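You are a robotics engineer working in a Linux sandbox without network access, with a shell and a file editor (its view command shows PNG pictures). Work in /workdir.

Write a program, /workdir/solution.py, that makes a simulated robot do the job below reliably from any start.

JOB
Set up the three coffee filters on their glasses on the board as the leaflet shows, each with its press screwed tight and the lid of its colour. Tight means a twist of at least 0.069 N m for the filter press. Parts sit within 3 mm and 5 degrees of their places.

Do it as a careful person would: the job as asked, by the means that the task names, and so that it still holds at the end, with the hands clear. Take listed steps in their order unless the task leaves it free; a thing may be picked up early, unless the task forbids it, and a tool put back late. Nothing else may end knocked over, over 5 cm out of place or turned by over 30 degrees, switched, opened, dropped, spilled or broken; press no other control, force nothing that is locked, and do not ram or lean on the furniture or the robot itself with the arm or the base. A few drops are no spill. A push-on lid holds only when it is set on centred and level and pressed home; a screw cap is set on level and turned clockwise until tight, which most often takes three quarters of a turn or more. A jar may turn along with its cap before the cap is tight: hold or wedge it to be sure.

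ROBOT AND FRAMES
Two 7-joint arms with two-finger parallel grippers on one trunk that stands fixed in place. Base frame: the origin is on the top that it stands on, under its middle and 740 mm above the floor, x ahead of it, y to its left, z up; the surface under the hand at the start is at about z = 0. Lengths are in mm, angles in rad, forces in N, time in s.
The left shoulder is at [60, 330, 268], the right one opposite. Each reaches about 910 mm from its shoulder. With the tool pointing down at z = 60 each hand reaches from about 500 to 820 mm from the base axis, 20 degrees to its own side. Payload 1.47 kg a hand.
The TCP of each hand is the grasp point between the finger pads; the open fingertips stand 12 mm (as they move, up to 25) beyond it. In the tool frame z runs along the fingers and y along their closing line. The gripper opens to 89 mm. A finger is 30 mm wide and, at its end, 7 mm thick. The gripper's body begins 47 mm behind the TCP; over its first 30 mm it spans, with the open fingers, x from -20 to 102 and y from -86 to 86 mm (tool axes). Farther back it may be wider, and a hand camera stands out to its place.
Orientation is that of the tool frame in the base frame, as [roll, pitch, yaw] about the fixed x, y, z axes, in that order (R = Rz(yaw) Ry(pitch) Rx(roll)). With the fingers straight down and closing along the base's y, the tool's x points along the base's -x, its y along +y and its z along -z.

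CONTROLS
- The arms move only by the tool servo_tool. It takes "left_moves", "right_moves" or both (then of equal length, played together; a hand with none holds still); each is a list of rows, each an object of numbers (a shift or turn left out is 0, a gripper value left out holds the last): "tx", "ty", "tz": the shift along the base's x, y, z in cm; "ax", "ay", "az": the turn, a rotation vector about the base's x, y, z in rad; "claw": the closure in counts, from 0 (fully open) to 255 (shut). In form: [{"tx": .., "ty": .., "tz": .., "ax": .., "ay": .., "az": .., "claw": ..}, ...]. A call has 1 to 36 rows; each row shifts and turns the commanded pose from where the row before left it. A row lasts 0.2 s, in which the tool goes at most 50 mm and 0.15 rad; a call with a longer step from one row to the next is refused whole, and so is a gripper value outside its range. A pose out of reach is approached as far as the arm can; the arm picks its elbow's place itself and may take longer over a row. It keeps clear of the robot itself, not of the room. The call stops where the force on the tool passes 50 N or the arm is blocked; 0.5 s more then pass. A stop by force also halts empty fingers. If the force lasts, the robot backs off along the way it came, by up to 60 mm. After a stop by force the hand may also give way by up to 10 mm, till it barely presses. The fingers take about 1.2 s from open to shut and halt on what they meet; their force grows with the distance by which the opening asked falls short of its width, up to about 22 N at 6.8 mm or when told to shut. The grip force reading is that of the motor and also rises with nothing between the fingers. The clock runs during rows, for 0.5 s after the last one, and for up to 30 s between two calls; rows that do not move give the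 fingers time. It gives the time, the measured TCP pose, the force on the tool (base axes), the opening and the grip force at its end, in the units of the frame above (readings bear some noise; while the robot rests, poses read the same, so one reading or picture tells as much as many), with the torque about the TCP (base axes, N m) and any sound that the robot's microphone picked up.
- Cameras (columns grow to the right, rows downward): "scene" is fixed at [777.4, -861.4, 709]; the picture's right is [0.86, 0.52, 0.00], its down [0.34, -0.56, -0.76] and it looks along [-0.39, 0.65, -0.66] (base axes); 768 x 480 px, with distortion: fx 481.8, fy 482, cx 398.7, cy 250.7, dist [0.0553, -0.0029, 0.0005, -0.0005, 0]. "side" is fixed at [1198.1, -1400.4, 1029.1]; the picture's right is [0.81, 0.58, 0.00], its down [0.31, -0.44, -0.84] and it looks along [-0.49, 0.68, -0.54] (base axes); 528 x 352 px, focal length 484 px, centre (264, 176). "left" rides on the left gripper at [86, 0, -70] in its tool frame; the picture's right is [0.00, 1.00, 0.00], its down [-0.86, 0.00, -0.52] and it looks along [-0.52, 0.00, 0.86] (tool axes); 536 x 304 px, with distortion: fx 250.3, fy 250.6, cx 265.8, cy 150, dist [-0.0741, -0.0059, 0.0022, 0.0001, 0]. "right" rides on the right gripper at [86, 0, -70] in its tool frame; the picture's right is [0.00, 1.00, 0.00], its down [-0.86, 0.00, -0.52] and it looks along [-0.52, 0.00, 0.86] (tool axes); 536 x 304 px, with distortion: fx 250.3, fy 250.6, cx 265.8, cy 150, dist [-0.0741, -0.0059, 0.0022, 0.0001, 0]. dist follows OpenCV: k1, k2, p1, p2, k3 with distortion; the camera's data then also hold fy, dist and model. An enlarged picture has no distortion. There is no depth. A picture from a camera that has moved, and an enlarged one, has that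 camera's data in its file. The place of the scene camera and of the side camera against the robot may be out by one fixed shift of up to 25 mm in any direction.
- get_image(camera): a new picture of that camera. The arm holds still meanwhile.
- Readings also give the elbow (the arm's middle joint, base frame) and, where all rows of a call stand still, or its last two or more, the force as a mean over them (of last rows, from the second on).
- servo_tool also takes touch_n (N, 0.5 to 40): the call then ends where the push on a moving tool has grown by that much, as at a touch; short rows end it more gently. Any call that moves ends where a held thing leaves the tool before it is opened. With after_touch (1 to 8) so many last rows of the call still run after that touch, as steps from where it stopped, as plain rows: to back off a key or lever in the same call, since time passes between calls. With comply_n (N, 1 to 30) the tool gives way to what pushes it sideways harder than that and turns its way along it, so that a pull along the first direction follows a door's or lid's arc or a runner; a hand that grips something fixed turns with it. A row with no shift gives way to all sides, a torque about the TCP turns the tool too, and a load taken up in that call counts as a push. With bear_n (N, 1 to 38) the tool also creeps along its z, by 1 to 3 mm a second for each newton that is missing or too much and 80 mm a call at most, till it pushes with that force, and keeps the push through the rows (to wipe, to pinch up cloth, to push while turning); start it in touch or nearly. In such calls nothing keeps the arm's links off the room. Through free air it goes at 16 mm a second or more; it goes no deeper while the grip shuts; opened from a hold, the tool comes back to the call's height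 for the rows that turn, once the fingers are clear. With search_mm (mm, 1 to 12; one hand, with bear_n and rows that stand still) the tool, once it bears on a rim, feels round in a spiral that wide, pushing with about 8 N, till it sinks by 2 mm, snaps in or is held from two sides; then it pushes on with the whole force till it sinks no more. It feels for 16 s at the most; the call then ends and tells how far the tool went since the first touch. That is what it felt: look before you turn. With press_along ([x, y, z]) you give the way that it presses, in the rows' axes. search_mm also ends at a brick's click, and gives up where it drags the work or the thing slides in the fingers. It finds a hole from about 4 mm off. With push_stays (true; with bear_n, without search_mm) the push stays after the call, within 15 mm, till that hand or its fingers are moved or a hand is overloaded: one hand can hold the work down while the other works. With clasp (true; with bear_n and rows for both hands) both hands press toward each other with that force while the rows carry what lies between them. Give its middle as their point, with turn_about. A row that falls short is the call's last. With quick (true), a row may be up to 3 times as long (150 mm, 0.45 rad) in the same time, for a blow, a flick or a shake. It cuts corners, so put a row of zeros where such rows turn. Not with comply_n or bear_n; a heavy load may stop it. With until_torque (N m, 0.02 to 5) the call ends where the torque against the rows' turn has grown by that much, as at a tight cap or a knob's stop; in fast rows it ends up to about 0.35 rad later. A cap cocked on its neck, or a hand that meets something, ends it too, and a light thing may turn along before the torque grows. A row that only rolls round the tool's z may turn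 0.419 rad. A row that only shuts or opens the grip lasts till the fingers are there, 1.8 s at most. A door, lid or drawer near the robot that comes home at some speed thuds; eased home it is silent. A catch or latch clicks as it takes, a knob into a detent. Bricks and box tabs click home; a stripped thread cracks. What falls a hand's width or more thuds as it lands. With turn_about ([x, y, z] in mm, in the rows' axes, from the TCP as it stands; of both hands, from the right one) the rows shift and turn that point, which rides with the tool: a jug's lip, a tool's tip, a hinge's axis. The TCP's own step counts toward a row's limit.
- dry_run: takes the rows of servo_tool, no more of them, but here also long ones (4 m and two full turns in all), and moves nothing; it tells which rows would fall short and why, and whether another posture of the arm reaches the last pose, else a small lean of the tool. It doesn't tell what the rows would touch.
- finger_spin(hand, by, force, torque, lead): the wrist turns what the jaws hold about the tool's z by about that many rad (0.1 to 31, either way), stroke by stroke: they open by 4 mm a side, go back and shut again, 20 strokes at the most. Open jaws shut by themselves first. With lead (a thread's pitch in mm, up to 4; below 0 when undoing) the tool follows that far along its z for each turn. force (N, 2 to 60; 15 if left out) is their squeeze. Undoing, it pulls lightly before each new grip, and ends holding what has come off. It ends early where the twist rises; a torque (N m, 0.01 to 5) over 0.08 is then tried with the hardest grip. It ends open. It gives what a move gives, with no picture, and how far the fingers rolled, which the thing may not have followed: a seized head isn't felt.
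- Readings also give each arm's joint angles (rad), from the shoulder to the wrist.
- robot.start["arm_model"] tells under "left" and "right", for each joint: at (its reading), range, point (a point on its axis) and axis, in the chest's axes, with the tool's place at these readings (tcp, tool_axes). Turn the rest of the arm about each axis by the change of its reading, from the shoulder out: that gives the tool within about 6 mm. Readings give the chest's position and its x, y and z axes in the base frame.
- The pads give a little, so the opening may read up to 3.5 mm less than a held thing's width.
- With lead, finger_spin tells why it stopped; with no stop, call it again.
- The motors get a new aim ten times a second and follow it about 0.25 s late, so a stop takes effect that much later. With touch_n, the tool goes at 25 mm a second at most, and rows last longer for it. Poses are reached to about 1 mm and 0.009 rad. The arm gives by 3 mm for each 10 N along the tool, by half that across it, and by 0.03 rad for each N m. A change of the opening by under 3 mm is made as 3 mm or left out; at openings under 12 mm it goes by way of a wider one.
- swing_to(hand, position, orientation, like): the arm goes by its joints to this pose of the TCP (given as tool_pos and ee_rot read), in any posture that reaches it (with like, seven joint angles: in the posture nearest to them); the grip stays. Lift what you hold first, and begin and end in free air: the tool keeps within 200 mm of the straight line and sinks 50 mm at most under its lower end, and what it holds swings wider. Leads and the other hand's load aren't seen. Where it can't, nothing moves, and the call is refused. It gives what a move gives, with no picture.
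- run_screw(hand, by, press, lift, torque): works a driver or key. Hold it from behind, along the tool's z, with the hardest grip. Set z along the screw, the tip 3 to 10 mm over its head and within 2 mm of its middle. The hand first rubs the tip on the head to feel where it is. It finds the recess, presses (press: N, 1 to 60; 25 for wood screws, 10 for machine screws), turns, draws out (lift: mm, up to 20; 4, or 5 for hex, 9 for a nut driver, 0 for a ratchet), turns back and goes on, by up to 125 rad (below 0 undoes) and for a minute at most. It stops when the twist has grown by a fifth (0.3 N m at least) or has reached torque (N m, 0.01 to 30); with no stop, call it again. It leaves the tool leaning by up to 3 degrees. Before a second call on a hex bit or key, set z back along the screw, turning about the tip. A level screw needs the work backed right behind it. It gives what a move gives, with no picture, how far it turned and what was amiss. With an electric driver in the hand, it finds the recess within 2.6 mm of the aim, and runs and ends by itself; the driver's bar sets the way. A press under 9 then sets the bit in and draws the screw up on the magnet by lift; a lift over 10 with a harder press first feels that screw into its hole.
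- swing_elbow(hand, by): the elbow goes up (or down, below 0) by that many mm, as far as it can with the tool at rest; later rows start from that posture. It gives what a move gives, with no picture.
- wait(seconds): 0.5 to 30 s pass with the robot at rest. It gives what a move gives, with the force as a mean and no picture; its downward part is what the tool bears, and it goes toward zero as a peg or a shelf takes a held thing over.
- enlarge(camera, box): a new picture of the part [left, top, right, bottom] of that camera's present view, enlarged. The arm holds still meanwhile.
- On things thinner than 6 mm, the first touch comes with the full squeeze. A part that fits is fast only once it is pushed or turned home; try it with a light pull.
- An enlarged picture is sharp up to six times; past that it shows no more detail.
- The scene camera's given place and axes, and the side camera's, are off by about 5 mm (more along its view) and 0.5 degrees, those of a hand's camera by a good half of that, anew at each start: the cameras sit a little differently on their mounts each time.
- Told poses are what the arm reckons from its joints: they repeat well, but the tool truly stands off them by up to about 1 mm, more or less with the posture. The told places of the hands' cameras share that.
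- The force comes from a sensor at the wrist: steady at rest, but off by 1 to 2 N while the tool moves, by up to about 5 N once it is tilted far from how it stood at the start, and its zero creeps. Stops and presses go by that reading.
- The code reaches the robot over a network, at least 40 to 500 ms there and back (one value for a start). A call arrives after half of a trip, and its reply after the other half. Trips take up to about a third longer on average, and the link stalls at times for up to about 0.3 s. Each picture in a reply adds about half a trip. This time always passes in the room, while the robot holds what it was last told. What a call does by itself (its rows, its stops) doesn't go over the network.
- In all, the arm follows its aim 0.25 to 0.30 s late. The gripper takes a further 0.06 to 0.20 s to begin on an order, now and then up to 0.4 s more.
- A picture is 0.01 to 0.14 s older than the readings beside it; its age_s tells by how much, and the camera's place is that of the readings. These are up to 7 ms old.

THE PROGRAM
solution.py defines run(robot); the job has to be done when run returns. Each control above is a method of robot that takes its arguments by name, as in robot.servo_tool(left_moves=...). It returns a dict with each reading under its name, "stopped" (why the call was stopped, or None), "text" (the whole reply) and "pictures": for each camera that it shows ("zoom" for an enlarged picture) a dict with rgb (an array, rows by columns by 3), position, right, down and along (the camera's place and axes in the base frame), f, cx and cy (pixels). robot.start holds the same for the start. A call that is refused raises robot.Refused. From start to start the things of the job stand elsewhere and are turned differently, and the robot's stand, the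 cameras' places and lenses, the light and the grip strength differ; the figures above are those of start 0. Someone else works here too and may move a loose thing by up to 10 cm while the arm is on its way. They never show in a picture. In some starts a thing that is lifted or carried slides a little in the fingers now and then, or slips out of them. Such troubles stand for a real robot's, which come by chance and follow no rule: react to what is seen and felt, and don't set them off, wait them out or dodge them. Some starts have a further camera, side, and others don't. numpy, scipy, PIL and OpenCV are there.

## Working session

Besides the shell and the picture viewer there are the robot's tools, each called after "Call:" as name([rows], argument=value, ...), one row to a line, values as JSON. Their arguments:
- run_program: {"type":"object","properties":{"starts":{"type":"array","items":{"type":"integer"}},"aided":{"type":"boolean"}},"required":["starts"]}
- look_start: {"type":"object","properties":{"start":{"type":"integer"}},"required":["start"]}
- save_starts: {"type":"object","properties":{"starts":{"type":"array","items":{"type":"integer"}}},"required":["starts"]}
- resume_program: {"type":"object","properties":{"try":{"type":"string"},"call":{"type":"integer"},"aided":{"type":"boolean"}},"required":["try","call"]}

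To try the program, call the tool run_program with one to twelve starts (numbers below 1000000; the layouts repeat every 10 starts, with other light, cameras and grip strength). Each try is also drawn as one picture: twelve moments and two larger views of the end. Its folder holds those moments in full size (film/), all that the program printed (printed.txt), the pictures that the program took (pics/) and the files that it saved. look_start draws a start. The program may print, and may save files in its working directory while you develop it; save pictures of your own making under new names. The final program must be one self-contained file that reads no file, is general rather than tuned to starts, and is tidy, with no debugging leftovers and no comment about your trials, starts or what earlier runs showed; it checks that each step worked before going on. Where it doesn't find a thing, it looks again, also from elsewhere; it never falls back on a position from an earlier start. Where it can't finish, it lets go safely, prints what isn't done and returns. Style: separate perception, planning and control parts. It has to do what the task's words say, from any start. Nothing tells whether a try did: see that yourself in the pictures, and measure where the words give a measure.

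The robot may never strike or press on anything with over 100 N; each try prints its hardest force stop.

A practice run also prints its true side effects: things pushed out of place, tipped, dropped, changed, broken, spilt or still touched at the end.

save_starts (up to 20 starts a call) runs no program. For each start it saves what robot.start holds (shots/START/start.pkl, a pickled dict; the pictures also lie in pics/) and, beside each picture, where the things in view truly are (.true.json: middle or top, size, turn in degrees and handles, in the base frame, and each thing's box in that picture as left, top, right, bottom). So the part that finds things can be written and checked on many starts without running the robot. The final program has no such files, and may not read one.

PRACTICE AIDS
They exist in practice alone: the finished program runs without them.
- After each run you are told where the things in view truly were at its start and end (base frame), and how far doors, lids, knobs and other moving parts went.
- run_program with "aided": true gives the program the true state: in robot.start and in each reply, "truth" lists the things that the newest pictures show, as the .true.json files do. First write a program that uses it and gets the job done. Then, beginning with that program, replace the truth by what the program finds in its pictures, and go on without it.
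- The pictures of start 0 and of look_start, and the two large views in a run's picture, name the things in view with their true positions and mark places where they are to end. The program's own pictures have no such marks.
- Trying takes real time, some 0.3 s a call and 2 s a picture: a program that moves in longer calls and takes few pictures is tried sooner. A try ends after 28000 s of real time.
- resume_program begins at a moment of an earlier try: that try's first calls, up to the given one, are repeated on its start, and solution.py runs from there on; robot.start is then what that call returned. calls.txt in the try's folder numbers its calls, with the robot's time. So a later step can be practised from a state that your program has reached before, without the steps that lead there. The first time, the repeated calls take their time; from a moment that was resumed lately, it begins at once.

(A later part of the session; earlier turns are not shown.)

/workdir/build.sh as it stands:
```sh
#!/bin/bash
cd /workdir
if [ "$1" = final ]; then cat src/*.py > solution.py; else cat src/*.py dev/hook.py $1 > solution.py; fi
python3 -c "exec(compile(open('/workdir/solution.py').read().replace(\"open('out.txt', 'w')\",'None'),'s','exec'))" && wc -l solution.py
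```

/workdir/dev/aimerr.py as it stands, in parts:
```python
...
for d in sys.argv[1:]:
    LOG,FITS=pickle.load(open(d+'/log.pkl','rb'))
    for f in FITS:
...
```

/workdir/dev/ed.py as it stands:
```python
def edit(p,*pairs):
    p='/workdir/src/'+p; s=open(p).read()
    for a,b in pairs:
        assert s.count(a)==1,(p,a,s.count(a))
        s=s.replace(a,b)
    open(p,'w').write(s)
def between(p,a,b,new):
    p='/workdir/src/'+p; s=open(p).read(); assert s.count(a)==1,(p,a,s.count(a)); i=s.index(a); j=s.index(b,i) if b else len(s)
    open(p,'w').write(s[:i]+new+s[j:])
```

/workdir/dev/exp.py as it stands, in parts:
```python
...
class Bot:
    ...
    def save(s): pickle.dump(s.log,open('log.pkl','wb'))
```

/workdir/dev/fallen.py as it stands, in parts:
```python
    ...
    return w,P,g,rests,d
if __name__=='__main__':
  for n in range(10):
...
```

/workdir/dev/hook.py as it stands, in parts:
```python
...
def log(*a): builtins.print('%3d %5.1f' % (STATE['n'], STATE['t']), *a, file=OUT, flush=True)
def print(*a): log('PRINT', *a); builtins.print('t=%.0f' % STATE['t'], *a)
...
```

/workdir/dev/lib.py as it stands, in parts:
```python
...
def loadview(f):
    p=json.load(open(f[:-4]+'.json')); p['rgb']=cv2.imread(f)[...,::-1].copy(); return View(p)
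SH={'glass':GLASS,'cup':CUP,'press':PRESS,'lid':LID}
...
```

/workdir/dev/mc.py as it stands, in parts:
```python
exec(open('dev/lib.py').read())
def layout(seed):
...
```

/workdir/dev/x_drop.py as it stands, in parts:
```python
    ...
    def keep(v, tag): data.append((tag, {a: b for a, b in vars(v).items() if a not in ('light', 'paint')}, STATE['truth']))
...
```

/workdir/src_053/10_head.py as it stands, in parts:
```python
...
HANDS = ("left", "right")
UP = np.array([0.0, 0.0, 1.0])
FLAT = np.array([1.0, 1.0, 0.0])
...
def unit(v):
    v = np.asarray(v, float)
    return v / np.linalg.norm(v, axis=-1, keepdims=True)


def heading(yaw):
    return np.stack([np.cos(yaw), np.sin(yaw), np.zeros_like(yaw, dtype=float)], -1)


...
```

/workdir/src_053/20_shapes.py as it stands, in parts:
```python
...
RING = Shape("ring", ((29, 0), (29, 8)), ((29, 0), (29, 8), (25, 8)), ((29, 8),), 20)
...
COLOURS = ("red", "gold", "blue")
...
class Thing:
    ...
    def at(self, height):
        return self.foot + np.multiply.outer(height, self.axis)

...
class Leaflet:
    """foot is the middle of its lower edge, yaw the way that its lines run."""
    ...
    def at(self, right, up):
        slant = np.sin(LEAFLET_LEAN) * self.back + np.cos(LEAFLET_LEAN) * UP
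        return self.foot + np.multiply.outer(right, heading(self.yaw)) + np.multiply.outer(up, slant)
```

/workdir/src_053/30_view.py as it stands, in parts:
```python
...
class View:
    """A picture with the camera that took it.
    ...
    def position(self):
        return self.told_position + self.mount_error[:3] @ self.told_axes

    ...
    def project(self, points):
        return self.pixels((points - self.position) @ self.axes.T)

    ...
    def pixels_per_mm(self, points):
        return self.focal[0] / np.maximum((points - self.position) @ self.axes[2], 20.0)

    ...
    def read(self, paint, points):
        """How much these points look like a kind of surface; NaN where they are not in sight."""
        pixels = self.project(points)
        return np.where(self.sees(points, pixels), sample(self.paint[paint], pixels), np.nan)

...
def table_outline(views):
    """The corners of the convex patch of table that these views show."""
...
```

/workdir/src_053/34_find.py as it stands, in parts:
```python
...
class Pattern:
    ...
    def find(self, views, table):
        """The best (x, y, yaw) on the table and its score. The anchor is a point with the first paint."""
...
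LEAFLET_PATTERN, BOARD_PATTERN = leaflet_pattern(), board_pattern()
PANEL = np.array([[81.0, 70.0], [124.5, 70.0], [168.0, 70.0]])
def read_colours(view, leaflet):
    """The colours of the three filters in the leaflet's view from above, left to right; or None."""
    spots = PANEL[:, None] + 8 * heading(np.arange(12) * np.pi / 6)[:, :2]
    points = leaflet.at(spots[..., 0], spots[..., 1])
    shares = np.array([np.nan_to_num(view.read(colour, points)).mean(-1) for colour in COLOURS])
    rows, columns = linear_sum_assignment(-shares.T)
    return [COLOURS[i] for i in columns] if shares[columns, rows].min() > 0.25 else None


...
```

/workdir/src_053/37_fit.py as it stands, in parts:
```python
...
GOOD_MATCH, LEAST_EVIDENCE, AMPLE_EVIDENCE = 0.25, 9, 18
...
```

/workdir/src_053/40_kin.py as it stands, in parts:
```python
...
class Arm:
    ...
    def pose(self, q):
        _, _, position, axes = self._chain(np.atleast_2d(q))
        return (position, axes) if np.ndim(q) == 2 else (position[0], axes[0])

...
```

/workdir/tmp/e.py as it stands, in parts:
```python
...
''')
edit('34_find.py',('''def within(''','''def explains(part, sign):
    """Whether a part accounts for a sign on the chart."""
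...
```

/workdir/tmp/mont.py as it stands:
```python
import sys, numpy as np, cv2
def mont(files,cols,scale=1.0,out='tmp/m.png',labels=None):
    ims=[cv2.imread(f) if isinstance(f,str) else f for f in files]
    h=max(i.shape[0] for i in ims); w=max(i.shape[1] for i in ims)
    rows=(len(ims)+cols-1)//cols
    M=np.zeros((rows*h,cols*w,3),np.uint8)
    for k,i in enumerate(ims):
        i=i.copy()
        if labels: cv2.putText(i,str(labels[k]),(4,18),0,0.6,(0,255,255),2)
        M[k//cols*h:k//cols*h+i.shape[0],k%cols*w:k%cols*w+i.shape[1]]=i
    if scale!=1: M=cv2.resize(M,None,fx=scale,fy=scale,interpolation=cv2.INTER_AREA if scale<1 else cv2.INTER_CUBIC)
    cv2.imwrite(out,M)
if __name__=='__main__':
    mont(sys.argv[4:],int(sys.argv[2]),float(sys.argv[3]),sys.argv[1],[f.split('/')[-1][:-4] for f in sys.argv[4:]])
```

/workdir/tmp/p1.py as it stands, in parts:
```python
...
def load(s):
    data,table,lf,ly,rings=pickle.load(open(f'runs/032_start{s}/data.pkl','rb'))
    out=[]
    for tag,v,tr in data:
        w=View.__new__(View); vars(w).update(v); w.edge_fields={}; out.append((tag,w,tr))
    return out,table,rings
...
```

```bash
cd /workdir && for s in 300 307; do echo == $s; awk '$2<1000' runs/056_start$s/out.txt | grep -vE "^ *[0-9]+ +[0-9.]+ +(   )" | awk '/>> transfer/{exit} {print}' | cut -c1-170 | head -60; done
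```

```text
== 300
  2   3.3 >> find_board cpu 0
  2   3.3 >> find_leaflet cpu 0
 11  32.3 >> explore cpu 24
 20  43.5 >> explore cpu 73
 22  43.5 >> explore cpu 140
 26 143.9 >> explore cpu 152
 29 147.6 PRINT Setback: the leaflet or the board was not found
 29 147.6 >> let_go cpu 153
 30 148.8 >> find_board cpu 153
 30 148.8 >> find_leaflet cpu 153
 39 199.2 >> explore cpu 193
 48 215.8 >> explore cpu 241
 50 215.8 >> explore cpu 308
 54 316.7 >> explore cpu 320
 57 320.7 PRINT Setback: the leaflet or the board was not found
 57 320.7 >> let_go cpu 320
 59 323.5 >> find_board cpu 320
 59 323.5 >> find_leaflet cpu 320
 68 369.3 >> explore cpu 357
 77 385.7 >> explore cpu 406
 79 385.7 >> explore cpu 473
 83 487.5 >> explore cpu 487
 86 491.5 PRINT Setback: the leaflet or the board was not found
 86 491.5 >> let_go cpu 487
 87 498.9 >> find_board cpu 493
 87 498.9 >> find_leaflet cpu 493
 96 551.2 >> explore cpu 536
105 567.5 >> explore cpu 581
107 567.5 >> explore cpu 642
111 665.3 >> explore cpu 653
114 669.1 PRINT Setback: the leaflet or the board was not found
114 669.1 >> let_go cpu 653
116 672.1 >> find_board cpu 653
116 672.1 >> find_leaflet cpu 653
125 716.6 >> explore cpu 688
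134 732.7 >> explore cpu 737
136 732.7 >> explore cpu 801
140 833.8 >> explore cpu 814
143 837.9 PRINT Setback: the leaflet or the board was not found
143 837.9 >> let_go cpu 815
151 850.7 >> find_board cpu 815
151 850.7 >> find_leaflet cpu 815
159 863.9 ['red', 'gold', 'blue'] Leaflet(foot=array([ 537.5, -113.1,    0. ]), yaw=np.float64(5.684936837681711))
164 871.1 >> calibrate left cpu 819
181 893.5 calib [ 0.2 -1.2 -2.7] [0.36, -0.36, 0.36] [array([ 269.7, -183.5]), array([ 343.9, -242.8]), array([ 418.1, -302.1])] [[343.0, -243.0, 14.0]]
181 893.5 >> calibrate right cpu 820
198 914.6 calib [-1.  -1.3 -1.8] [0.11, -0.01, -0.1] [array([ 269.8, -181.4]), array([ 343.8, -241. ]), array([ 417.8, -300.6])] [[343.0, -243.0, 14.0]]
198 914.6 >> find_parts cpu 821
198 914.6 chart glass 268,106 0.95/8.3 | glass 192,42 0.94/15.4 | glass 332,-62 0.89/26.5 | blue cup 552,-270 0.95/24.1 | red cup 616,-370 0.95/17.9 | press 544,-510 0.92
198 914.6 parts [('glass', [268.0, 106.0]), ('glass', [192.0, 42.0]), ('glass', [332.0, -62.0]), ('blue cup', [552.0, -270.0]), ('red cup', [616.0, -370.0]), ('press', [5
== 307
  2   3.3 >> find_board cpu 0
  2   3.3 >> find_leaflet cpu 0
 11  11.7 >> explore cpu 1
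 28  38.4 >> explore cpu 4
 34  44.9 >> explore cpu 6
 38  55.8 PRINT Setback: the leaflet or the board was not found
 38  55.8 >> let_go cpu 6
 38  55.8 >> find_board cpu 6
 38  55.8 >> find_leaflet cpu 6
 52  77.7 >> explore cpu 12
 71 108.4 >> explore cpu 15
 78 120.8 >> explore cpu 17
 79 120.8 >> explore cpu 18
 84 131.2 >> explore cpu 19
 88 138.9 PRINT Setback: the leaflet or the board was not found
 88 138.9 >> let_go cpu 19
 90 142.5 >> find_board cpu 19
 90 142.5 >> find_leaflet cpu 19
101 159.1 >> explore cpu 22
118 183.8 >> explore cpu 25
129 201.2 >> explore cpu 28
136 215.2 >> explore cpu 30
139 223.0 PRINT Setback: the leaflet or the board was not found
139 223.0 >> let_go cpu 30
140 223.0 REFUSED swing_to was refused: it found no way there; nothing moved {'hand': 'right', 'position': [295.06151993683227, 76.90056202940676, 400.0000000018622], 'li
142 224.9 REFUSED swing_to was refused: it found no way there; nothing moved {'hand': 'right', 'position': [295.06151993683227, 76.90056202940676, 400.0000000018622], 'li
143 224.9 REFUSED swing_to was refused: it found no way there; nothing moved {'hand': 'right', 'position': [323.0739586815413, 96.24412548230165, 394.2642154155826], 'lik
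145 226.5 REFUSED swing_to was refused: it found no way there; nothing moved {'hand': 'right', 'position': [323.0739586815413, 96.24412548230165, 394.2642154155826], 'lik
145 226.5 >> find_board cpu 30
145 226.5 >> find_leaflet cpu 30
154 236.0 >> explore cpu 33
171 261.5 >> explore cpu 37
174 261.5 >> explore cpu 40
179 276.1 PRINT Setback: the leaflet or the board was not found
179 276.1 >> let_go cpu 40
183 283.7 >> find_board cpu 41
183 283.7 >> find_leaflet cpu 41
192 292.2 >> explore cpu 43
212 324.9 >> explore cpu 47
220 336.1 >> explore cpu 49
224 340.9 >> explore cpu 50
227 346.1 PRINT Setback: the leaflet or the board was not found
227 346.1 >> let_go cpu 50
230 351.2 >> find_board cpu 51
230 351.2 >> find_leaflet cpu 51
236 360.2 ['red', 'gold', 'blue'] Leaflet(foot=array([517.9, 133.7,   0. ]), yaw=np.float64(3.727691429188092))
240 364.8 >> calibrate left cpu 53
257 392.4 calib [ 4.3 -0.9  1.1] [-0.26, 0.11, 0.04] [array([424.9, 266.5]), array([359.1, 198. ]), array([293.2, 129.5])] [[359.0, 198.0, 14.0]]
257 392.4 >> calibrate right cpu 54
274 419.8 calib [0.5 2.4 0.3] [0.4, -0.02, -0.15] [array([424.1, 267.8]), array([358.3, 199.2]), array([292.6, 130.7])] [[359.0, 198.0, 14.0]]
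274 419.8 >> find_parts cpu 55
274 419.8 chart glass 758,388 0.94/10.6 | glass 550,304 0.78/19.0 | glass 614,368 0.76/13.1 | press 154,120 0.95/28.7 | blue cup 254,0 0.93/27.1 | press 134,-12 0.91/28.1
274 419.8 parts [('glass', [758.0, 388.0]), ('glass', [550.0, 304.0]), ('glass', [614.0, 368.0]), ('press', [154.0, 120.0]), ('blue cup', [254.0, 0.0]), ('press', [134.0,
```

```bash
cd /workdir && cat > /tmp/sheet.py <<'E'
import sys,glob,os
from PIL import Image, ImageDraw
d,lo,hi,out=sys.argv[1],int(sys.argv[2]),int(sys.argv[3]),sys.argv[4]
fs=[f for f in sorted(glob.glob(d+'/pics/*.png')) if lo<=int(os.path.basename(f).split('_')[0])<=hi]
seen=0;keep=[]
for f in fs:
    if 'scene' in f:
        seen+=1
        if seen>2: continue
    keep.append(f)
fs=keep[:16];W=400;H=240;cols=4
im=Image.new('RGB',(W*cols,H*((len(fs)+cols-1)//cols)))
for i,f in enumerate(fs):
    a=Image.open(f).convert('RGB');a.thumbnail((W,H));ImageDraw.Draw(a).text((2,2),os.path.basename(f),fill=(255,0,0));im.paste(a,(i%cols*W,i//cols*H))
im.save(out)
E
python /tmp/sheet.py runs/056_start307 0 50 /tmp/s307.png; python /tmp/sheet.py runs/056_start300 0 40 /tmp/s300.png
```

```text
(no output)
```

View /tmp/s307.png

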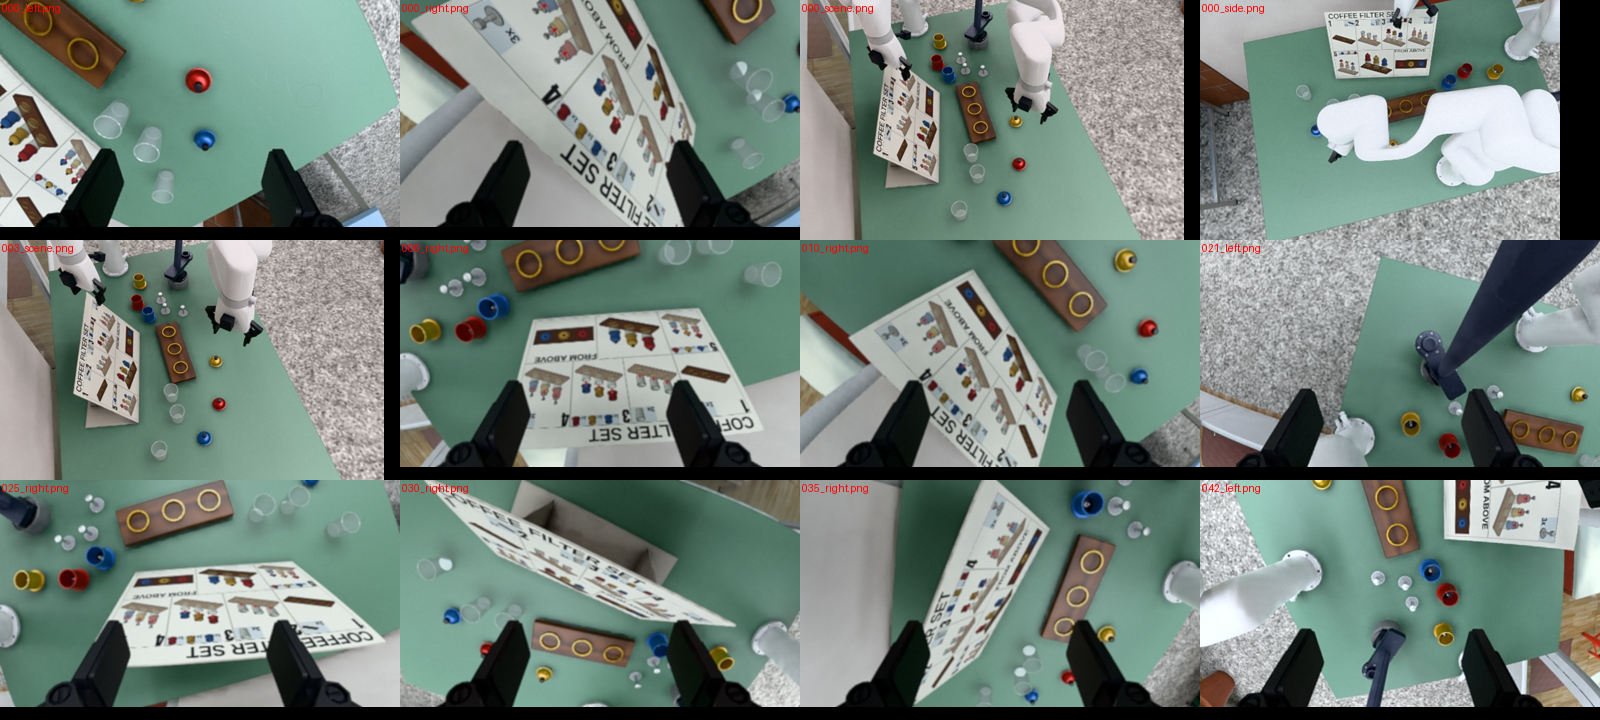

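View /tmp/s300.png

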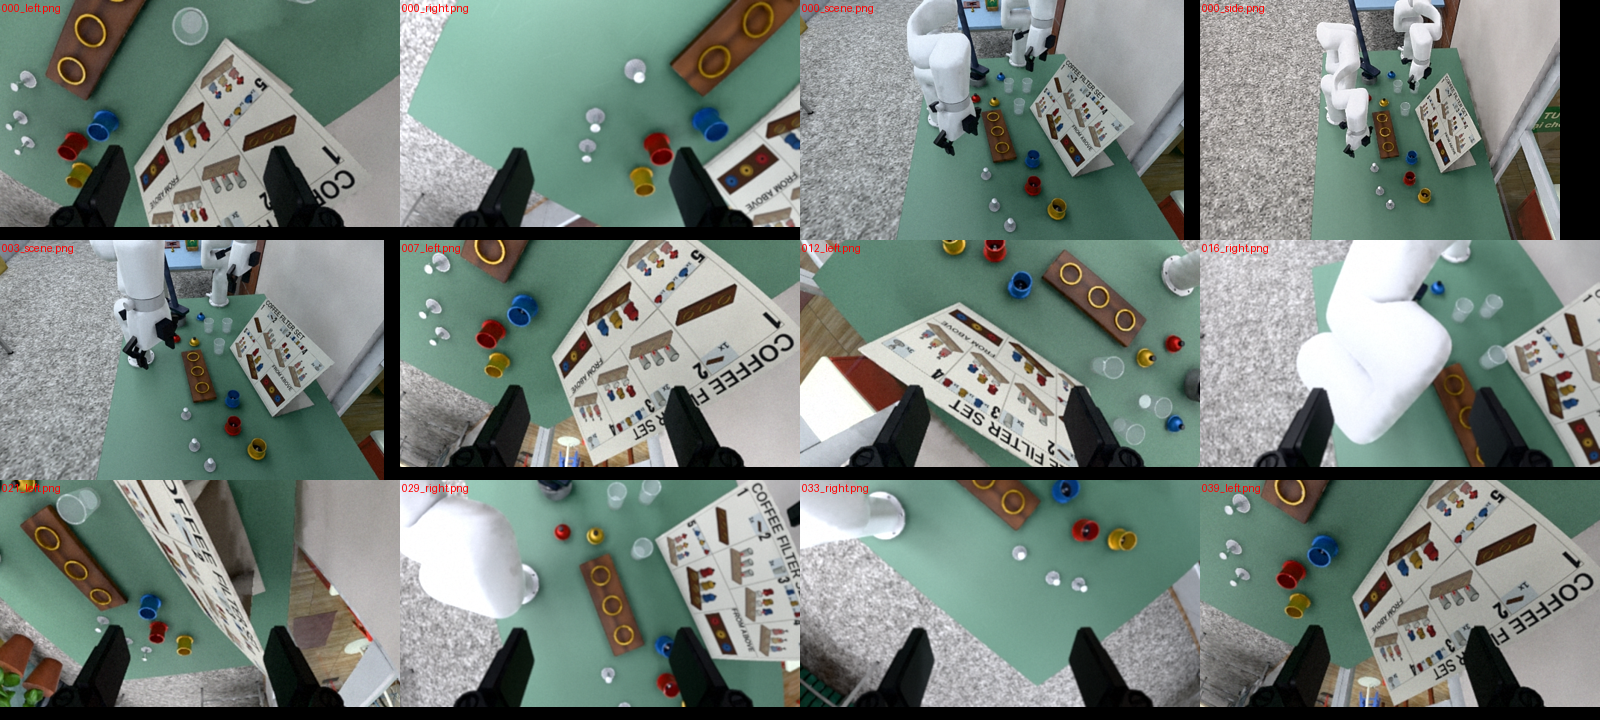

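```bash
cd /workdir && cat > dev/leafchk.py <<'E'
exec(open('dev/lib.py').read())
def shares_of(view,leaflet):
    spots = PANEL[:, None] + 8 * heading(np.arange(12) * np.pi / 6)[:, :2]
    points = leaflet.at(spots[..., 0], spots[..., 1])
    return np.array([np.nan_to_num(view.read(colour, points)).mean(-1) for colour in COLOURS])
if __name__=='__main__':
  for d,hi in (('runs/056_start307',130),('runs/056_start300',70)):
    table=table_outline([loadview(f) for f in glob.glob(d+'/pics/000_*.png')])
    for f in sorted(glob.glob(d+'/pics/*.png')):
        n=int(os.path.basename(f).split('_')[0])
        if n>hi or n==0 or ('scene' in f and n>3): continue
        v=loadview(f); pose,score=LEAFLET_PATTERN.find([v],table); L=Leaflet(pose*FLAT,pose[2])
        c=L.at(124,70); ray=unit(v.position-c)
        print(f[-14:],pose,'score %.2f'%score,np.diag(shares_of(v,L)),'facing %.2f px/mm %.2f'%(ray@L.normal,v.pixels_per_mm(c)))
E
python dev/leafchk.py
```

```text
/003_scene.png [518.92 117.49   3.74] score 0.71 [1.   0.01 0.95] facing 0.50 px/mm 0.48
/006_right.png [516.95 133.66   3.73] score 0.72 [1.   0.11 1.  ] facing 0.67 px/mm 0.59
/010_right.png [513.95 126.66   3.73] score 0.69 [1.   0.11 0.99] facing 0.60 px/mm 0.62
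s/021_left.png [175.   113.49   0.03] score 0.10 [0. 0. 0.] facing 0.63 px/mm 0.48
/025_right.png [438.84 326.82   3.92] score 0.37 [0. 0. 0.] facing 0.03 px/mm 0.57
/030_right.png [516.84 296.82   3.88] score 0.27 [0. 0. 0.] facing -0.12 px/mm 0.52
/035_right.png [482.84 283.82   3.88] score 0.31 [0. 0. 0.] facing 0.02 px/mm 0.55
s/042_left.png [ 319.74 -680.9     1.3 ] score 0.54 [0. 0. 0.] facing 0.07 px/mm 0.44
s/052_left.png [517.95 126.66   3.73] score 0.77 [1.   0.17 1.  ] facing 0.73 px/mm 0.57
s/058_left.png [516.95 127.66   3.73] score 0.71 [1.   0.04 0.94] facing 0.50 px/mm 0.54
s/067_left.png [174.   113.49   0.02] score 0.10 [0. 0. 0.] facing 0.63 px/mm 0.48
s/076_left.png [525.95 131.66   3.72] score 0.76 [1.   0.11 0.98] facing 0.61 px/mm 0.57
/082_right.png [253.05  -6.66   0.54] score 0.28 [0.   0.04 0.  ] facing 0.96 px/mm 0.56
/090_right.png [519.95 120.66   3.7 ] score 0.40 [0.99 0.01 0.45] facing 0.38 px/mm 0.48
/097_right.png [523.95 134.66   3.73] score 0.49 [1.   0.11 0.99] facing 0.72 px/mm 0.48
s/103_left.png [516.92 126.49   3.74] score 0.69 [1.   0.   0.91] facing 0.77 px/mm 0.42
s/109_left.png [525.95 130.66   3.72] score 0.75 [1.   0.11 0.99] facing 0.61 px/mm 0.57
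s/116_left.png [515.95 127.66   3.73] score 0.70 [1.   0.02 0.91] facing 0.50 px/mm 0.53
/122_right.png [307.55 329.72   5.13] score 0.10 [0.   0.26 0.  ] facing 0.91 px/mm 0.59
/129_right.png [505.92 319.49   3.79] score 0.30 [0. 0. 0.] facing 0.10 px/mm 0.57
/003_scene.png [ 548.49 -120.09    5.69] score 0.77 [1.   0.45 1.  ] facing 0.76 px/mm 0.50
s/007_left.png [ 533.49 -116.09    5.68] score 0.73 [1.   0.2  0.98] facing 0.58 px/mm 0.55
s/012_left.png [ 539.49 -114.09    5.68] score 0.40 [1.   0.18 0.98] facing 0.42 px/mm 0.58
/016_right.png [ 531.49 -116.09    5.7 ] score 0.69 [1.   0.36 0.98] facing 0.85 px/mm 0.59
s/021_left.png [ 213.18 -680.16    5.57] score 0.29 [0.37 0.   0.  ] facing -0.54 px/mm 0.36
/029_right.png [ 534.49 -114.09    5.69] score 0.66 [1.   0.38 0.99] facing 0.74 px/mm 0.48
/033_right.png [1072.82 -656.84    2.36] score 0.25 [0. 0. 0.] facing 0.02 px/mm 0.47
s/039_left.png [ 533.49 -117.09    5.69] score 0.73 [1.   0.15 0.98] facing 0.58 px/mm 0.55
s/044_left.png [ 275.49 -236.09    5.6 ] score 0.28 [0. 0. 0.] facing -0.10 px/mm 0.58
/048_right.png [ 531.49 -115.09    5.7 ] score 0.68 [1.   0.4  0.98] facing 0.85 px/mm 0.59
s/052_left.png [ 208.18 -686.16    5.64] score 0.30 [0.39 0.   0.  ] facing -0.57 px/mm 0.36
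/060_right.png [ 534.49 -115.09    5.7 ] score 0.67 [1.   0.37 0.99] facing 0.74 px/mm 0.48
/064_right.png [1073.82 -656.84    2.37] score 0.26 [0. 0. 0.] facing 0.02 px/mm 0.47
```

```bash
cd /workdir && cat > dev/leafall.py <<'E'
__name__='x'; exec(open('dev/leafchk.py').read())
out=[]
for d in sorted(glob.glob('runs/0[45]*_start*')):
    if not glob.glob(d+'/pics/000_*.png'): continue
    fs=[f for f in sorted(glob.glob(d+'/pics/0[0-4]?_*.png')) if ('left' in f[-10:] or 'right' in f[-10:]) and '/000_' not in f][:(10 if '056' in d else 2)]
    table=table_outline([loadview(f) for f in glob.glob(d+'/pics/000_*.png')])
    for f in fs:
        v=loadview(f); pose,score=LEAFLET_PATTERN.find([v],table); L=Leaflet(pose*FLAT,pose[2])
        if score>0.45: out.append((f,score,shares_of(v,L)))
pickle.dump(out,open('/tmp/leafall.pkl','wb'))
S=np.array([o[2] for o in out]); print(len(S)); 
for q in (0,2,10,50,90,98,100): print(q,np.percentile(S,q,axis=0).ravel())
for o in out:
    if np.diag(o[2]).min()<0.25 or (o[2]-np.diag(np.diag(o[2]))).max()>0.3: print(o[0][5:],'%.2f'%o[1],o[2].ravel())
E
timeout 560 python dev/leafall.py
```

```text
75
0 [0. 0. 0. 0. 0. 0. 0. 0. 0.]
2 [0.83 0.   0.   0.   0.11 0.   0.   0.   0.31]
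10 [1.   0.   0.   0.   0.37 0.   0.   0.   0.98]
50 [1.   0.   0.   0.   0.67 0.   0.   0.   1.  ]
90 [1.   0.   0.   0.   0.94 0.   0.   0.   1.  ]
98 [1. 0. 0. 0. 1. 0. 0. 0. 1.]
100 [1. 0. 0. 0. 1. 0. 0. 0. 1.]
052_start203/pics/006_right.png 0.71 [1.   0.   0.   0.   0.24 0.   0.   0.   1.  ]
056_start300/pics/007_left.png 0.73 [1.   0.   0.   0.   0.2  0.   0.   0.   0.98]
056_start300/pics/039_left.png 0.73 [1.   0.   0.   0.   0.15 0.   0.   0.   0.98]
056_start301/pics/016_left.png 0.46 [1.   0.   0.   0.   0.51 0.   0.   0.   0.  ]
056_start307/pics/006_right.png 0.72 [1.   0.   0.   0.   0.11 0.   0.   0.   1.  ]
056_start307/pics/010_right.png 0.69 [1.   0.   0.   0.   0.11 0.   0.   0.   0.99]
056_start307/pics/042_left.png 0.54 [0. 0. 0. 0. 0. 0. 0. 0. 0.]
```

```bash
cd /workdir && awk '/>> put/{p=1} />> (transfer|screw|review|let_go)/{p=0} p' runs/056_start300/out.txt | grep -E "put|fit|touch|SLID" | cut -c1-150 | head -90
```

```text
213 952.5 >> put cpu 841
217 955.9 fit  gold ring moved [0.1 0.8 0. ] tilt 0.0 match 0.55 
220 962.0    r servo {'touch_n': 3} [ 419.5 -299.7   86.2] F [-0.6 -2.6 -1.4] Tz 0.02 gap 52.7 stopped in row 9 (right hand): the force on the tool ch
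223 964.9 fit  glass moved [-0.3  1.6  0. ] tilt 0.0 match 0.48 err [ 0.7  0.6 -0.5] tilt 0
236 981.7 >> put cpu 844
240 986.0 fit  gold ring moved [0.2 1.5 0. ] tilt 0.0 match 0.56 
366 1234.8 >> put cpu 942
371 1239.8 fit  gold ring moved [-0.6  1.4  0. ] tilt 0.0 match 0.52 
374 1246.0    r servo {'touch_n': 3} [ 343.6 -237.4   88.6] F [-0.7 -2.   0.4] Tz 0.04 gap 52.7 stopped in row 9 (right hand): the force on the tool c
377 1249.1 fit  glass moved [0.4 1.6 0. ] tilt 0.0 match 0.46 err [ 1.1  2.2 -0.5] tilt 0
482 1473.7 >> put cpu 1026
486 1476.7 fit  gold ring moved [0.6 2.2 0. ] tilt 0.0 match 0.57 
489 1483.4    r servo {'touch_n': 3} [ 269.1 -181.8   85.8] F [-0.9 -2.   0.6] Tz 0.03 gap 52.4 stopped in row 9 (right hand): the force on the tool c
492 1486.5 fit  glass moved [0. 1. 0.] tilt 0.0 match 0.53 err [ 1.   2.6 -0.5] tilt 0
507 1505.5 >> put cpu 1029
555 1595.6 >> put cpu 1062
559 1600.0 fit  glass moved [0.8 0.4 0. ] tilt 0.0 match 0.46 err [ 1.6  1.8 -0.5] tilt 0
562 1606.3    r servo {'touch_n': 3} [ 345.4 -243.   139.8] F [-0.6 -1.9  0.2] Tz -0.05 gap 48.4 stopped in row 9 (right hand): the force on the tool 
565 1609.1 fit  gold cup moved [0.  0.9 0. ] tilt 0.0 match 0.69 err [1.7 1.4 0. ] tilt 0
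580 1629.1 >> put cpu 1065
584 1633.1 fit  glass moved [-1.8  0.1  0. ] tilt 0.0 match 0.57 err [-0.8  2.3 -0.5] tilt 0
587 1639.2    r servo {'touch_n': 3} [ 270.7 -180.9  136.8] F [-0.4 -1.8 -0.6] Tz 0.02 gap 47.7 stopped in row 8 (right hand): the force on the tool c
590 1642.1 fit  red cup moved [-0.4  2.1  0. ] tilt 0.0 match 0.67 err [-0.4  2.7  0. ] tilt 0
636 1724.3 >> put cpu 1089
640 1727.7 fit  glass moved [0.9 2.1 0. ] tilt 0.0 match 0.56 err [ 1.8  1.9 -0.5] tilt 0
643 1734.0    r servo {'touch_n': 3} [ 417.4 -300.   137. ] F [-0.6 -1.7  0.3] Tz 0.01 gap 48.0 stopped in row 9 (right hand): the force on the tool c
646 1736.8 fit  blue cup moved [-0.1  1.3  0. ] tilt 0.0 match 0.71 err [1. 2. 0.] tilt 0
661 1754.2 >> put cpu 1091
716 1851.8 >> put cpu 1122
720 1855.6 fit  blue cup moved [-1.6  0.9  0. ] tilt 0.0 match 0.70 err [-0.6  2.3  0. ] tilt 0
723 1863.4    r servo {'touch_n': 3} [ 419.4 -298.3  176.4] F [-0.5 -1.5  0.2] Tz 0.00 gap 18.9 stopped in row 20 (right hand): the force on the tool 
784 1956.5 >> put cpu 1125
789 1961.7 fit  gold cup moved [0.1 0.9 0. ] tilt 0.0 match 0.68 err [1.8 1.9 0. ] tilt 0
792 1969.4    r servo {'touch_n': 3} [ 343.7 -240.5  173.8] F [-0.2 -2.3  0.4] Tz 0.01 gap 18.9 stopped in row 19 (right hand): the force on the tool 
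854 2058.9 >> put cpu 1129
859 2064.3 fit  red cup moved [1.4 0.3 0. ] tilt 0.0 match 0.74 err [1.2 2.  0. ] tilt 0
862 2072.1    r servo {'touch_n': 3} [ 271.2 -178.4  174. ] F [-0.5 -2.7  0.9] Tz 0.00 gap 18.9 stopped in row 20 (right hand): the force on the tool 
926 2165.1 >> put cpu 1133
971 2241.5 >> put cpu 1159
975 2246.2 fit  blue cup moved [-1.5 -0.2  0. ] tilt 0.0 match 0.67 err [-0.2  1.5  0. ] tilt 0
978 2252.2    r servo {'touch_n': 3} [ 418.9 -298.7  196.2] F [-1.1 -2.   0.2] Tz 0.08 gap 15.5 stopped in row 8 (right hand): the force on the tool c
981 2254.7 fit  blue lid moved [0.2 2.6 0. ] tilt 0.0 match 0.71 err [-0.1  2.1 -0.5] tilt 0
997 2273.4 >> put cpu 1162
1002 2277.8 fit  gold cup moved [ 0.3 -0.8  0. ] tilt 0.0 match 0.66 err [0.9 0.9 0. ] tilt 0
1005 2284.0    r servo {'touch_n': 3} [ 345.8 -238.2  193.7] F [-1.8 -2.4  0.4] Tz -0.01 gap 15.5 stopped in row 9 (right hand): the force on the tool
1008 2286.7 fit  gold lid moved [-0.1  1.5  0. ] tilt 0.0 match 0.66 err [ 0.   0.8 -0.5] tilt 0
1023 2305.0 >> put cpu 1166
1027 2307.5 fit  red cup moved [-1.4 -0.1  0. ] tilt 0.0 match 0.69 err [-0.6  1.8  0. ] tilt 0
1030 2313.7    r servo {'touch_n': 3} [ 270.4 -178.1  196.2] F [-1.5 -2.1  0.4] Tz 0.07 gap 15.5 stopped in row 8 (right hand): the force on the tool 
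1033 2316.4 fit  red lid moved [0.4 2.1 0. ] tilt 0.0 match 0.73 err [-0.6  1.7 -0.5] tilt 0
```

```bash
cd /workdir && python - <<'E'
import sys; sys.path.insert(0,'dev')
from ed import edit
edit('34_find.py',('''    """The colours of the three filters in the leaflet's view from above, left to right; or None."""''',
'''    """The colours of the three filters in the leaflet's view from above, left to right; or None.

    Two clear colours tell the third, which blur may have run into the printed wood.
    """'''),
('shares[columns, rows].min() > 0.25','np.median(shares[columns, rows]) > 0.5'))
E
cat > dev/joint0.py <<'E'
exec(open('dev/lib.py').read())
out={}
for d in sorted(glob.glob('runs/04[89]_start*')+glob.glob('runs/05[01246]_start*')):
    if not os.path.exists(d+'/log.pkl'): continue
    LOG,FITS=pickle.load(open(d+'/log.pkl','rb'))
    txt=open(d+'/out.txt').read().split('\n'); cal=[int(l.split()[0]) for l in txt if ' calib [' in l]
    if len(cal)!=2: continue
    def V(f):
        v=View.__new__(View); v.__dict__.update(f['view']); return v
    S=[[],[]]; E=[]
    for k,n in enumerate(cal):
        fs=[f for f in FITS if f['n']==n and f['shape']=='ring' and f['shifts'][0][1]==3]
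        for j,f in enumerate(fs):
            if f['match']>GOOD_MATCH:
                v=V(f); S[k].append((f['view'],j%3,v.project(f['found'][0]+8*UP)))
    board=[t for t in [f for f in FITS if f['n']==cal[1]][0]['truth'] if 'board' in t['name']][0]
    for f in FITS:
        if f['n']>cal[1] and f['match']>0.3 and not len(f['tilts']) and f['view']['lens'][0]==0 and f['axis'][2]>0.99:
            side=HANDS.index(LOG[f['n']-1][0]); sh=SH.get(f['shape'],RING); mid=f['found'][0]+sh.height/2*UP
            b=[t for t in f['truth'] if 'board' in t['name']]
            if sh is RING:
                if not b or b[0]['centre']!=board['centre']: continue
                c=[np.array(board['centre'])+k*95*heading(np.radians(board['yaw'])) for k in (-1,0,1)]
            else: c=[np.array(t['centre']) for t in f['truth'] if t['name'].endswith(sh.name)]
            if not c: continue
            t=min(c,key=lambda c:np.linalg.norm((c-mid)[:2]))
            if np.linalg.norm((t-mid)[:2])<6: E.append((side,f['shape'],f['view'],V(f).project(mid),mid[2],t[:2],f['n'],f['shifts'][0][1]))
    strip=lambda v:{a:b for a,b in v.items() if a!='depth'}
    out[d]=([[(strip(v),i,p) for v,i,p in s] for s in S],board,[(e[0],e[1],strip(e[2]),*e[3:]) for e in E])
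pickle.dump(out,open('/tmp/joint.pkl','wb')); print(len(out),[ (len(v[0][0]),len(v[0][1]),len(v[2])) for v in out.values()][:8])
E
timeout 500 python dev/joint0.py
```

```text
48 [(15, 15, 74), (15, 15, 60), (15, 15, 60), (15, 15, 60), (15, 15, 60), (15, 15, 60), (15, 15, 60), (15, 15, 60)]
```

```bash
cd /workdir && cat > dev/joint1.py <<'E'
exec(open('dev/lib.py').read())
D=pickle.load(open('/tmp/joint.pkl','rb'))
def V(d,err):
    v=View.__new__(View); v.__dict__.update(d); v.mount_error=err; return v
prior=np.array([3.0,3.0,5.0,0.005,0.005,0.005])
def feet(x,y,yaw): return np.array([x,y,28.])+95*np.outer((-1,0,1),heading(yaw))
def solve(S,board,tie,w=0.25):
    errs=[np.zeros(6),np.zeros(6)]; SV=[[(V(v,errs[k]),i,p) for v,i,p in S[k]] for k in (0,1)]
    v,i,p=SV[0][0]; y=np.radians(board['yaw']); c=np.array(board['centre'])
    if np.linalg.norm(v.project(feet(c[0],c[1],y)[i])-p)>np.linalg.norm(v.project(feet(c[0],c[1],y+np.pi)[i])-p): y+=np.pi
    def res(u):
        r=[]
        for k in (0,1):
            errs[k][:]=u[6*k:6*k+6]*prior; t=feet(*u[12+3*k:15+3*k])
            r+=[(v.project(t[i])-p)/v.pixels_per_mm(t[i]) for v,i,p in SV[k]]
        return np.concatenate([*r,w*u[:12],tie*(u[12:15]-u[15:18])*[1,1,300]])
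    u=least_squares(res,[*np.zeros(12),c[0],c[1],y,c[0],c[1],y],loss='soft_l1',f_scale=0.7).x; res(u)
    return errs,[u[12:14]-c[:2],u[15:17]-c[:2]]
def evalu(E,errs):
    out=[]
    for side,sh,vd,pix,z,t,n,reach in E:
        v=V(vd,errs[side]); ray=np.array([*((pix-v.centre)/v.focal),1])@v.axes; p=v.position+ray*(z-v.position[2])/ray[2]
        out.append((side,reach,*(p[:2]-t)))
    return np.array(out)
for tie,w in ((1e-4,.25),(0.25,.25),(0.5,.25),(1,.25),(3,.25),(0.5,0.15),(0.5,0.4),(1e-4,0.4)):
    R=[];M=[];A=[];Q=[]
    for d,(S,board,E) in D.items():
        errs,r=solve(S,board,tie,w); R+=[np.linalg.norm(x) for x in r]; Q.append(np.linalg.norm((r[0]+r[1])/2)); o=evalu(E,errs); o=o[o[:,1]==7]
        A+=list(np.linalg.norm(o[:,2:],axis=1))
        for s in (0,1):
            if (o[:,0]==s).sum()>3: M.append(np.linalg.norm(o[o[:,0]==s,2:].mean(0)))
    f=lambda x:np.array([np.sqrt(np.mean(np.square(x))),*np.percentile(x,[90,98,100])])
    print(tie,w,'ring',f(R),'mean ring',f(Q),'| socket sightings',f(A),'| bias',f(M),flush=True)
E
timeout 560 python dev/joint1.py
```

```text
0.0001 0.25 ring [1.09 1.69 2.31 2.49] mean ring [0.93 1.34 1.84 1.93] | socket sightings [1.39 2.02 2.77 7.97] | bias [1.13 1.75 2.31 2.61]
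0.25 0.25 ring [1.09 1.68 2.3  2.48] mean ring [0.93 1.34 1.84 1.93] | socket sightings [1.38 2.01 2.76 7.97] | bias [1.13 1.77 2.26 2.63]
0.5 0.25 ring [1.08 1.67 2.28 2.46] mean ring [0.93 1.34 1.84 1.93] | socket sightings [1.38 2.02 2.73 7.96] | bias [1.13 1.8  2.25 2.64]
1 0.25 ring [1.06 1.64 2.24 2.42] mean ring [0.93 1.35 1.85 1.93] | socket sightings [1.38 2.02 2.7  7.96] | bias [1.13 1.81 2.24 2.63]
3 0.25 ring [1.   1.56 2.09 2.26] mean ring [0.94 1.37 1.86 1.93] | socket sightings [1.38 2.02 2.7  7.94] | bias [1.12 1.81 2.23 2.59]
0.5 0.15 ring [1.08 1.67 2.28 2.46] mean ring [0.93 1.35 1.84 1.94] | socket sightings [1.37 2.04 2.75 7.98] | bias [1.13 1.76 2.27 2.67]
0.5 0.4 ring [1.08 1.67 2.29 2.47] mean ring [0.93 1.34 1.84 1.91] | socket sightings [1.38 2.03 2.7  7.96] | bias [1.13 1.83 2.24 2.61]
0.0001 0.4 ring [1.09 1.69 2.31 2.49] mean ring [0.93 1.33 1.84 1.91] | socket sightings [1.39 2.03 2.74 7.98] | bias [1.13 1.8  2.29 2.59]
```

```bash
cd /workdir && ./build.sh final && awk 'length>120' solution.py; grep -n -i "truth\|open(\|pickle\|\.json\|imwrite\|hook\|start [0-9]" solution.py; (python -m pyflakes solution.py 2>/dev/null || true); md5sum solution.py; sed -n '/def ways_out/,/def detours/p' solution.py; sed -n '/def nudge/,/def take/p' solution.py
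```

```text
2529 solution.py
90b51ac043df106fafc4d765ee17a85f  solution.py
    def ways_out(self, space, part):
        """The level directions in which a part can slide without harm, and how much each is worth."""
        ways = heading(np.arange(16) * np.pi / 8)
        shifts = np.linspace(0, PUSH_LENGTH, 8)[:, None, None] * ways
        leeway = distance_to(space.bodies + [space.own_base], skin(part) + shifts[:, :, None]).min(-1)
        reach = np.min([np.linalg.norm((part.middle + shifts - arm.shoulder) * FLAT, axis=-1)
                        for arm in self.arms.values()], 0)
        free = (leeway.min(0) > np.minimum(leeway[0], 8) - 3) & (reach[-1] < np.maximum(reach[0], 800))
        free &= within(self.world.table, part.middle + shifts[-1], 50)
        worth = 0.3 * np.minimum(leeway[-1], 100) + 8 * np.abs(ways @ part.axis)     # across its axis it would roll
        return ways[free], worth[free]

    def push(self, side, start, other_posture, part):
        """The best way for this hand's shut fingertips to push a part toward open ground, or None."""
        space = self.space(side, other_posture, 0, without=[part], floor=False)
        ways, worth = self.ways_out(space, part)
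        if not len(ways):
            return None
        way, yaw, tilt, height = lattice(np.arange(len(ways)), np.arange(12) * np.pi / 6, np.arange(-1, 4) * 0.35,
                                         (5, RING.seat + 5)).T
        way, axes = way.astype(int), tool_axes(yaw, tilt)
        position, meets = behind(part, ways[way], axes, height)
        able = np.nonzero(meets & (space.hand_clearance(position, axes) >= self.LEAST))[0]
        q, which = self.postures(side, position[able], axes[able], (0.0, 0.7, -0.7))
        if not len(q):
            return None
        which = able[which]
        strokes, retreats = PUSH_LENGTH * ways[way[which]], -LAY_HOVER * axes[which, :, 2]
        backed, room_in = space.slide(q, retreats)
        pushed, room_along = space.slide(q, strokes)
        _, room_out = space.slide(pushed, retreats)
        merit = (self.merit(np.minimum.reduce([room_in, room_along, room_out]), backed, start)
                 + worth[way[which]] - 6 * np.abs(tilt[which]) - 0.3 * height[which])
        for i in np.argsort(-merit)[:6]:
            if merit[i] > -np.inf and self.space(side, other_posture, 0).route(start, backed[i]):
                return Push(side, position[which[i]], axes[which[i]], strokes[i], backed[i], merit[i])
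        return None

    def detours(self, start, other_posture, pick, goal):
    def nudge(self, parts, rests):
        """Pushes one of these parts, which no hand can grasp, out into the open; it is then looked for anew."""
        pushes = [(part, push) for part in parts for side, hand in self.team.hands.items()
                  if (push := self.planner.push(side, hand.posture, rests[other(side)], part))]
        if not pushes:
            raise Trouble(f"the {parts[0]} cannot be reached")
        part, push = max(pushes, key=lambda entry: entry[1].merit)
        hand, retreat = self.team.engage(push.side, rests), -LAY_HOVER * push.axes[:, 2]
        hand.set_gap(0)
        self.team.go(hand, push.posture)
        self.world.loose.remove(part)
        self.charted, self.upset = False, True
        hand.glide(push.position + retreat, push.axes)
        if not hand.feel(push.position, 4, 25):
            hand.feel(push.position + push.stroke, 8, 20)
        hand.glide(hand.position - 4 * unit(push.stroke), speed=20)
        hand.glide(hand.aim + retreat, speed=50)
        hand.rise(CLEAR_HEIGHT)

    def take(self, pick, rests):
```

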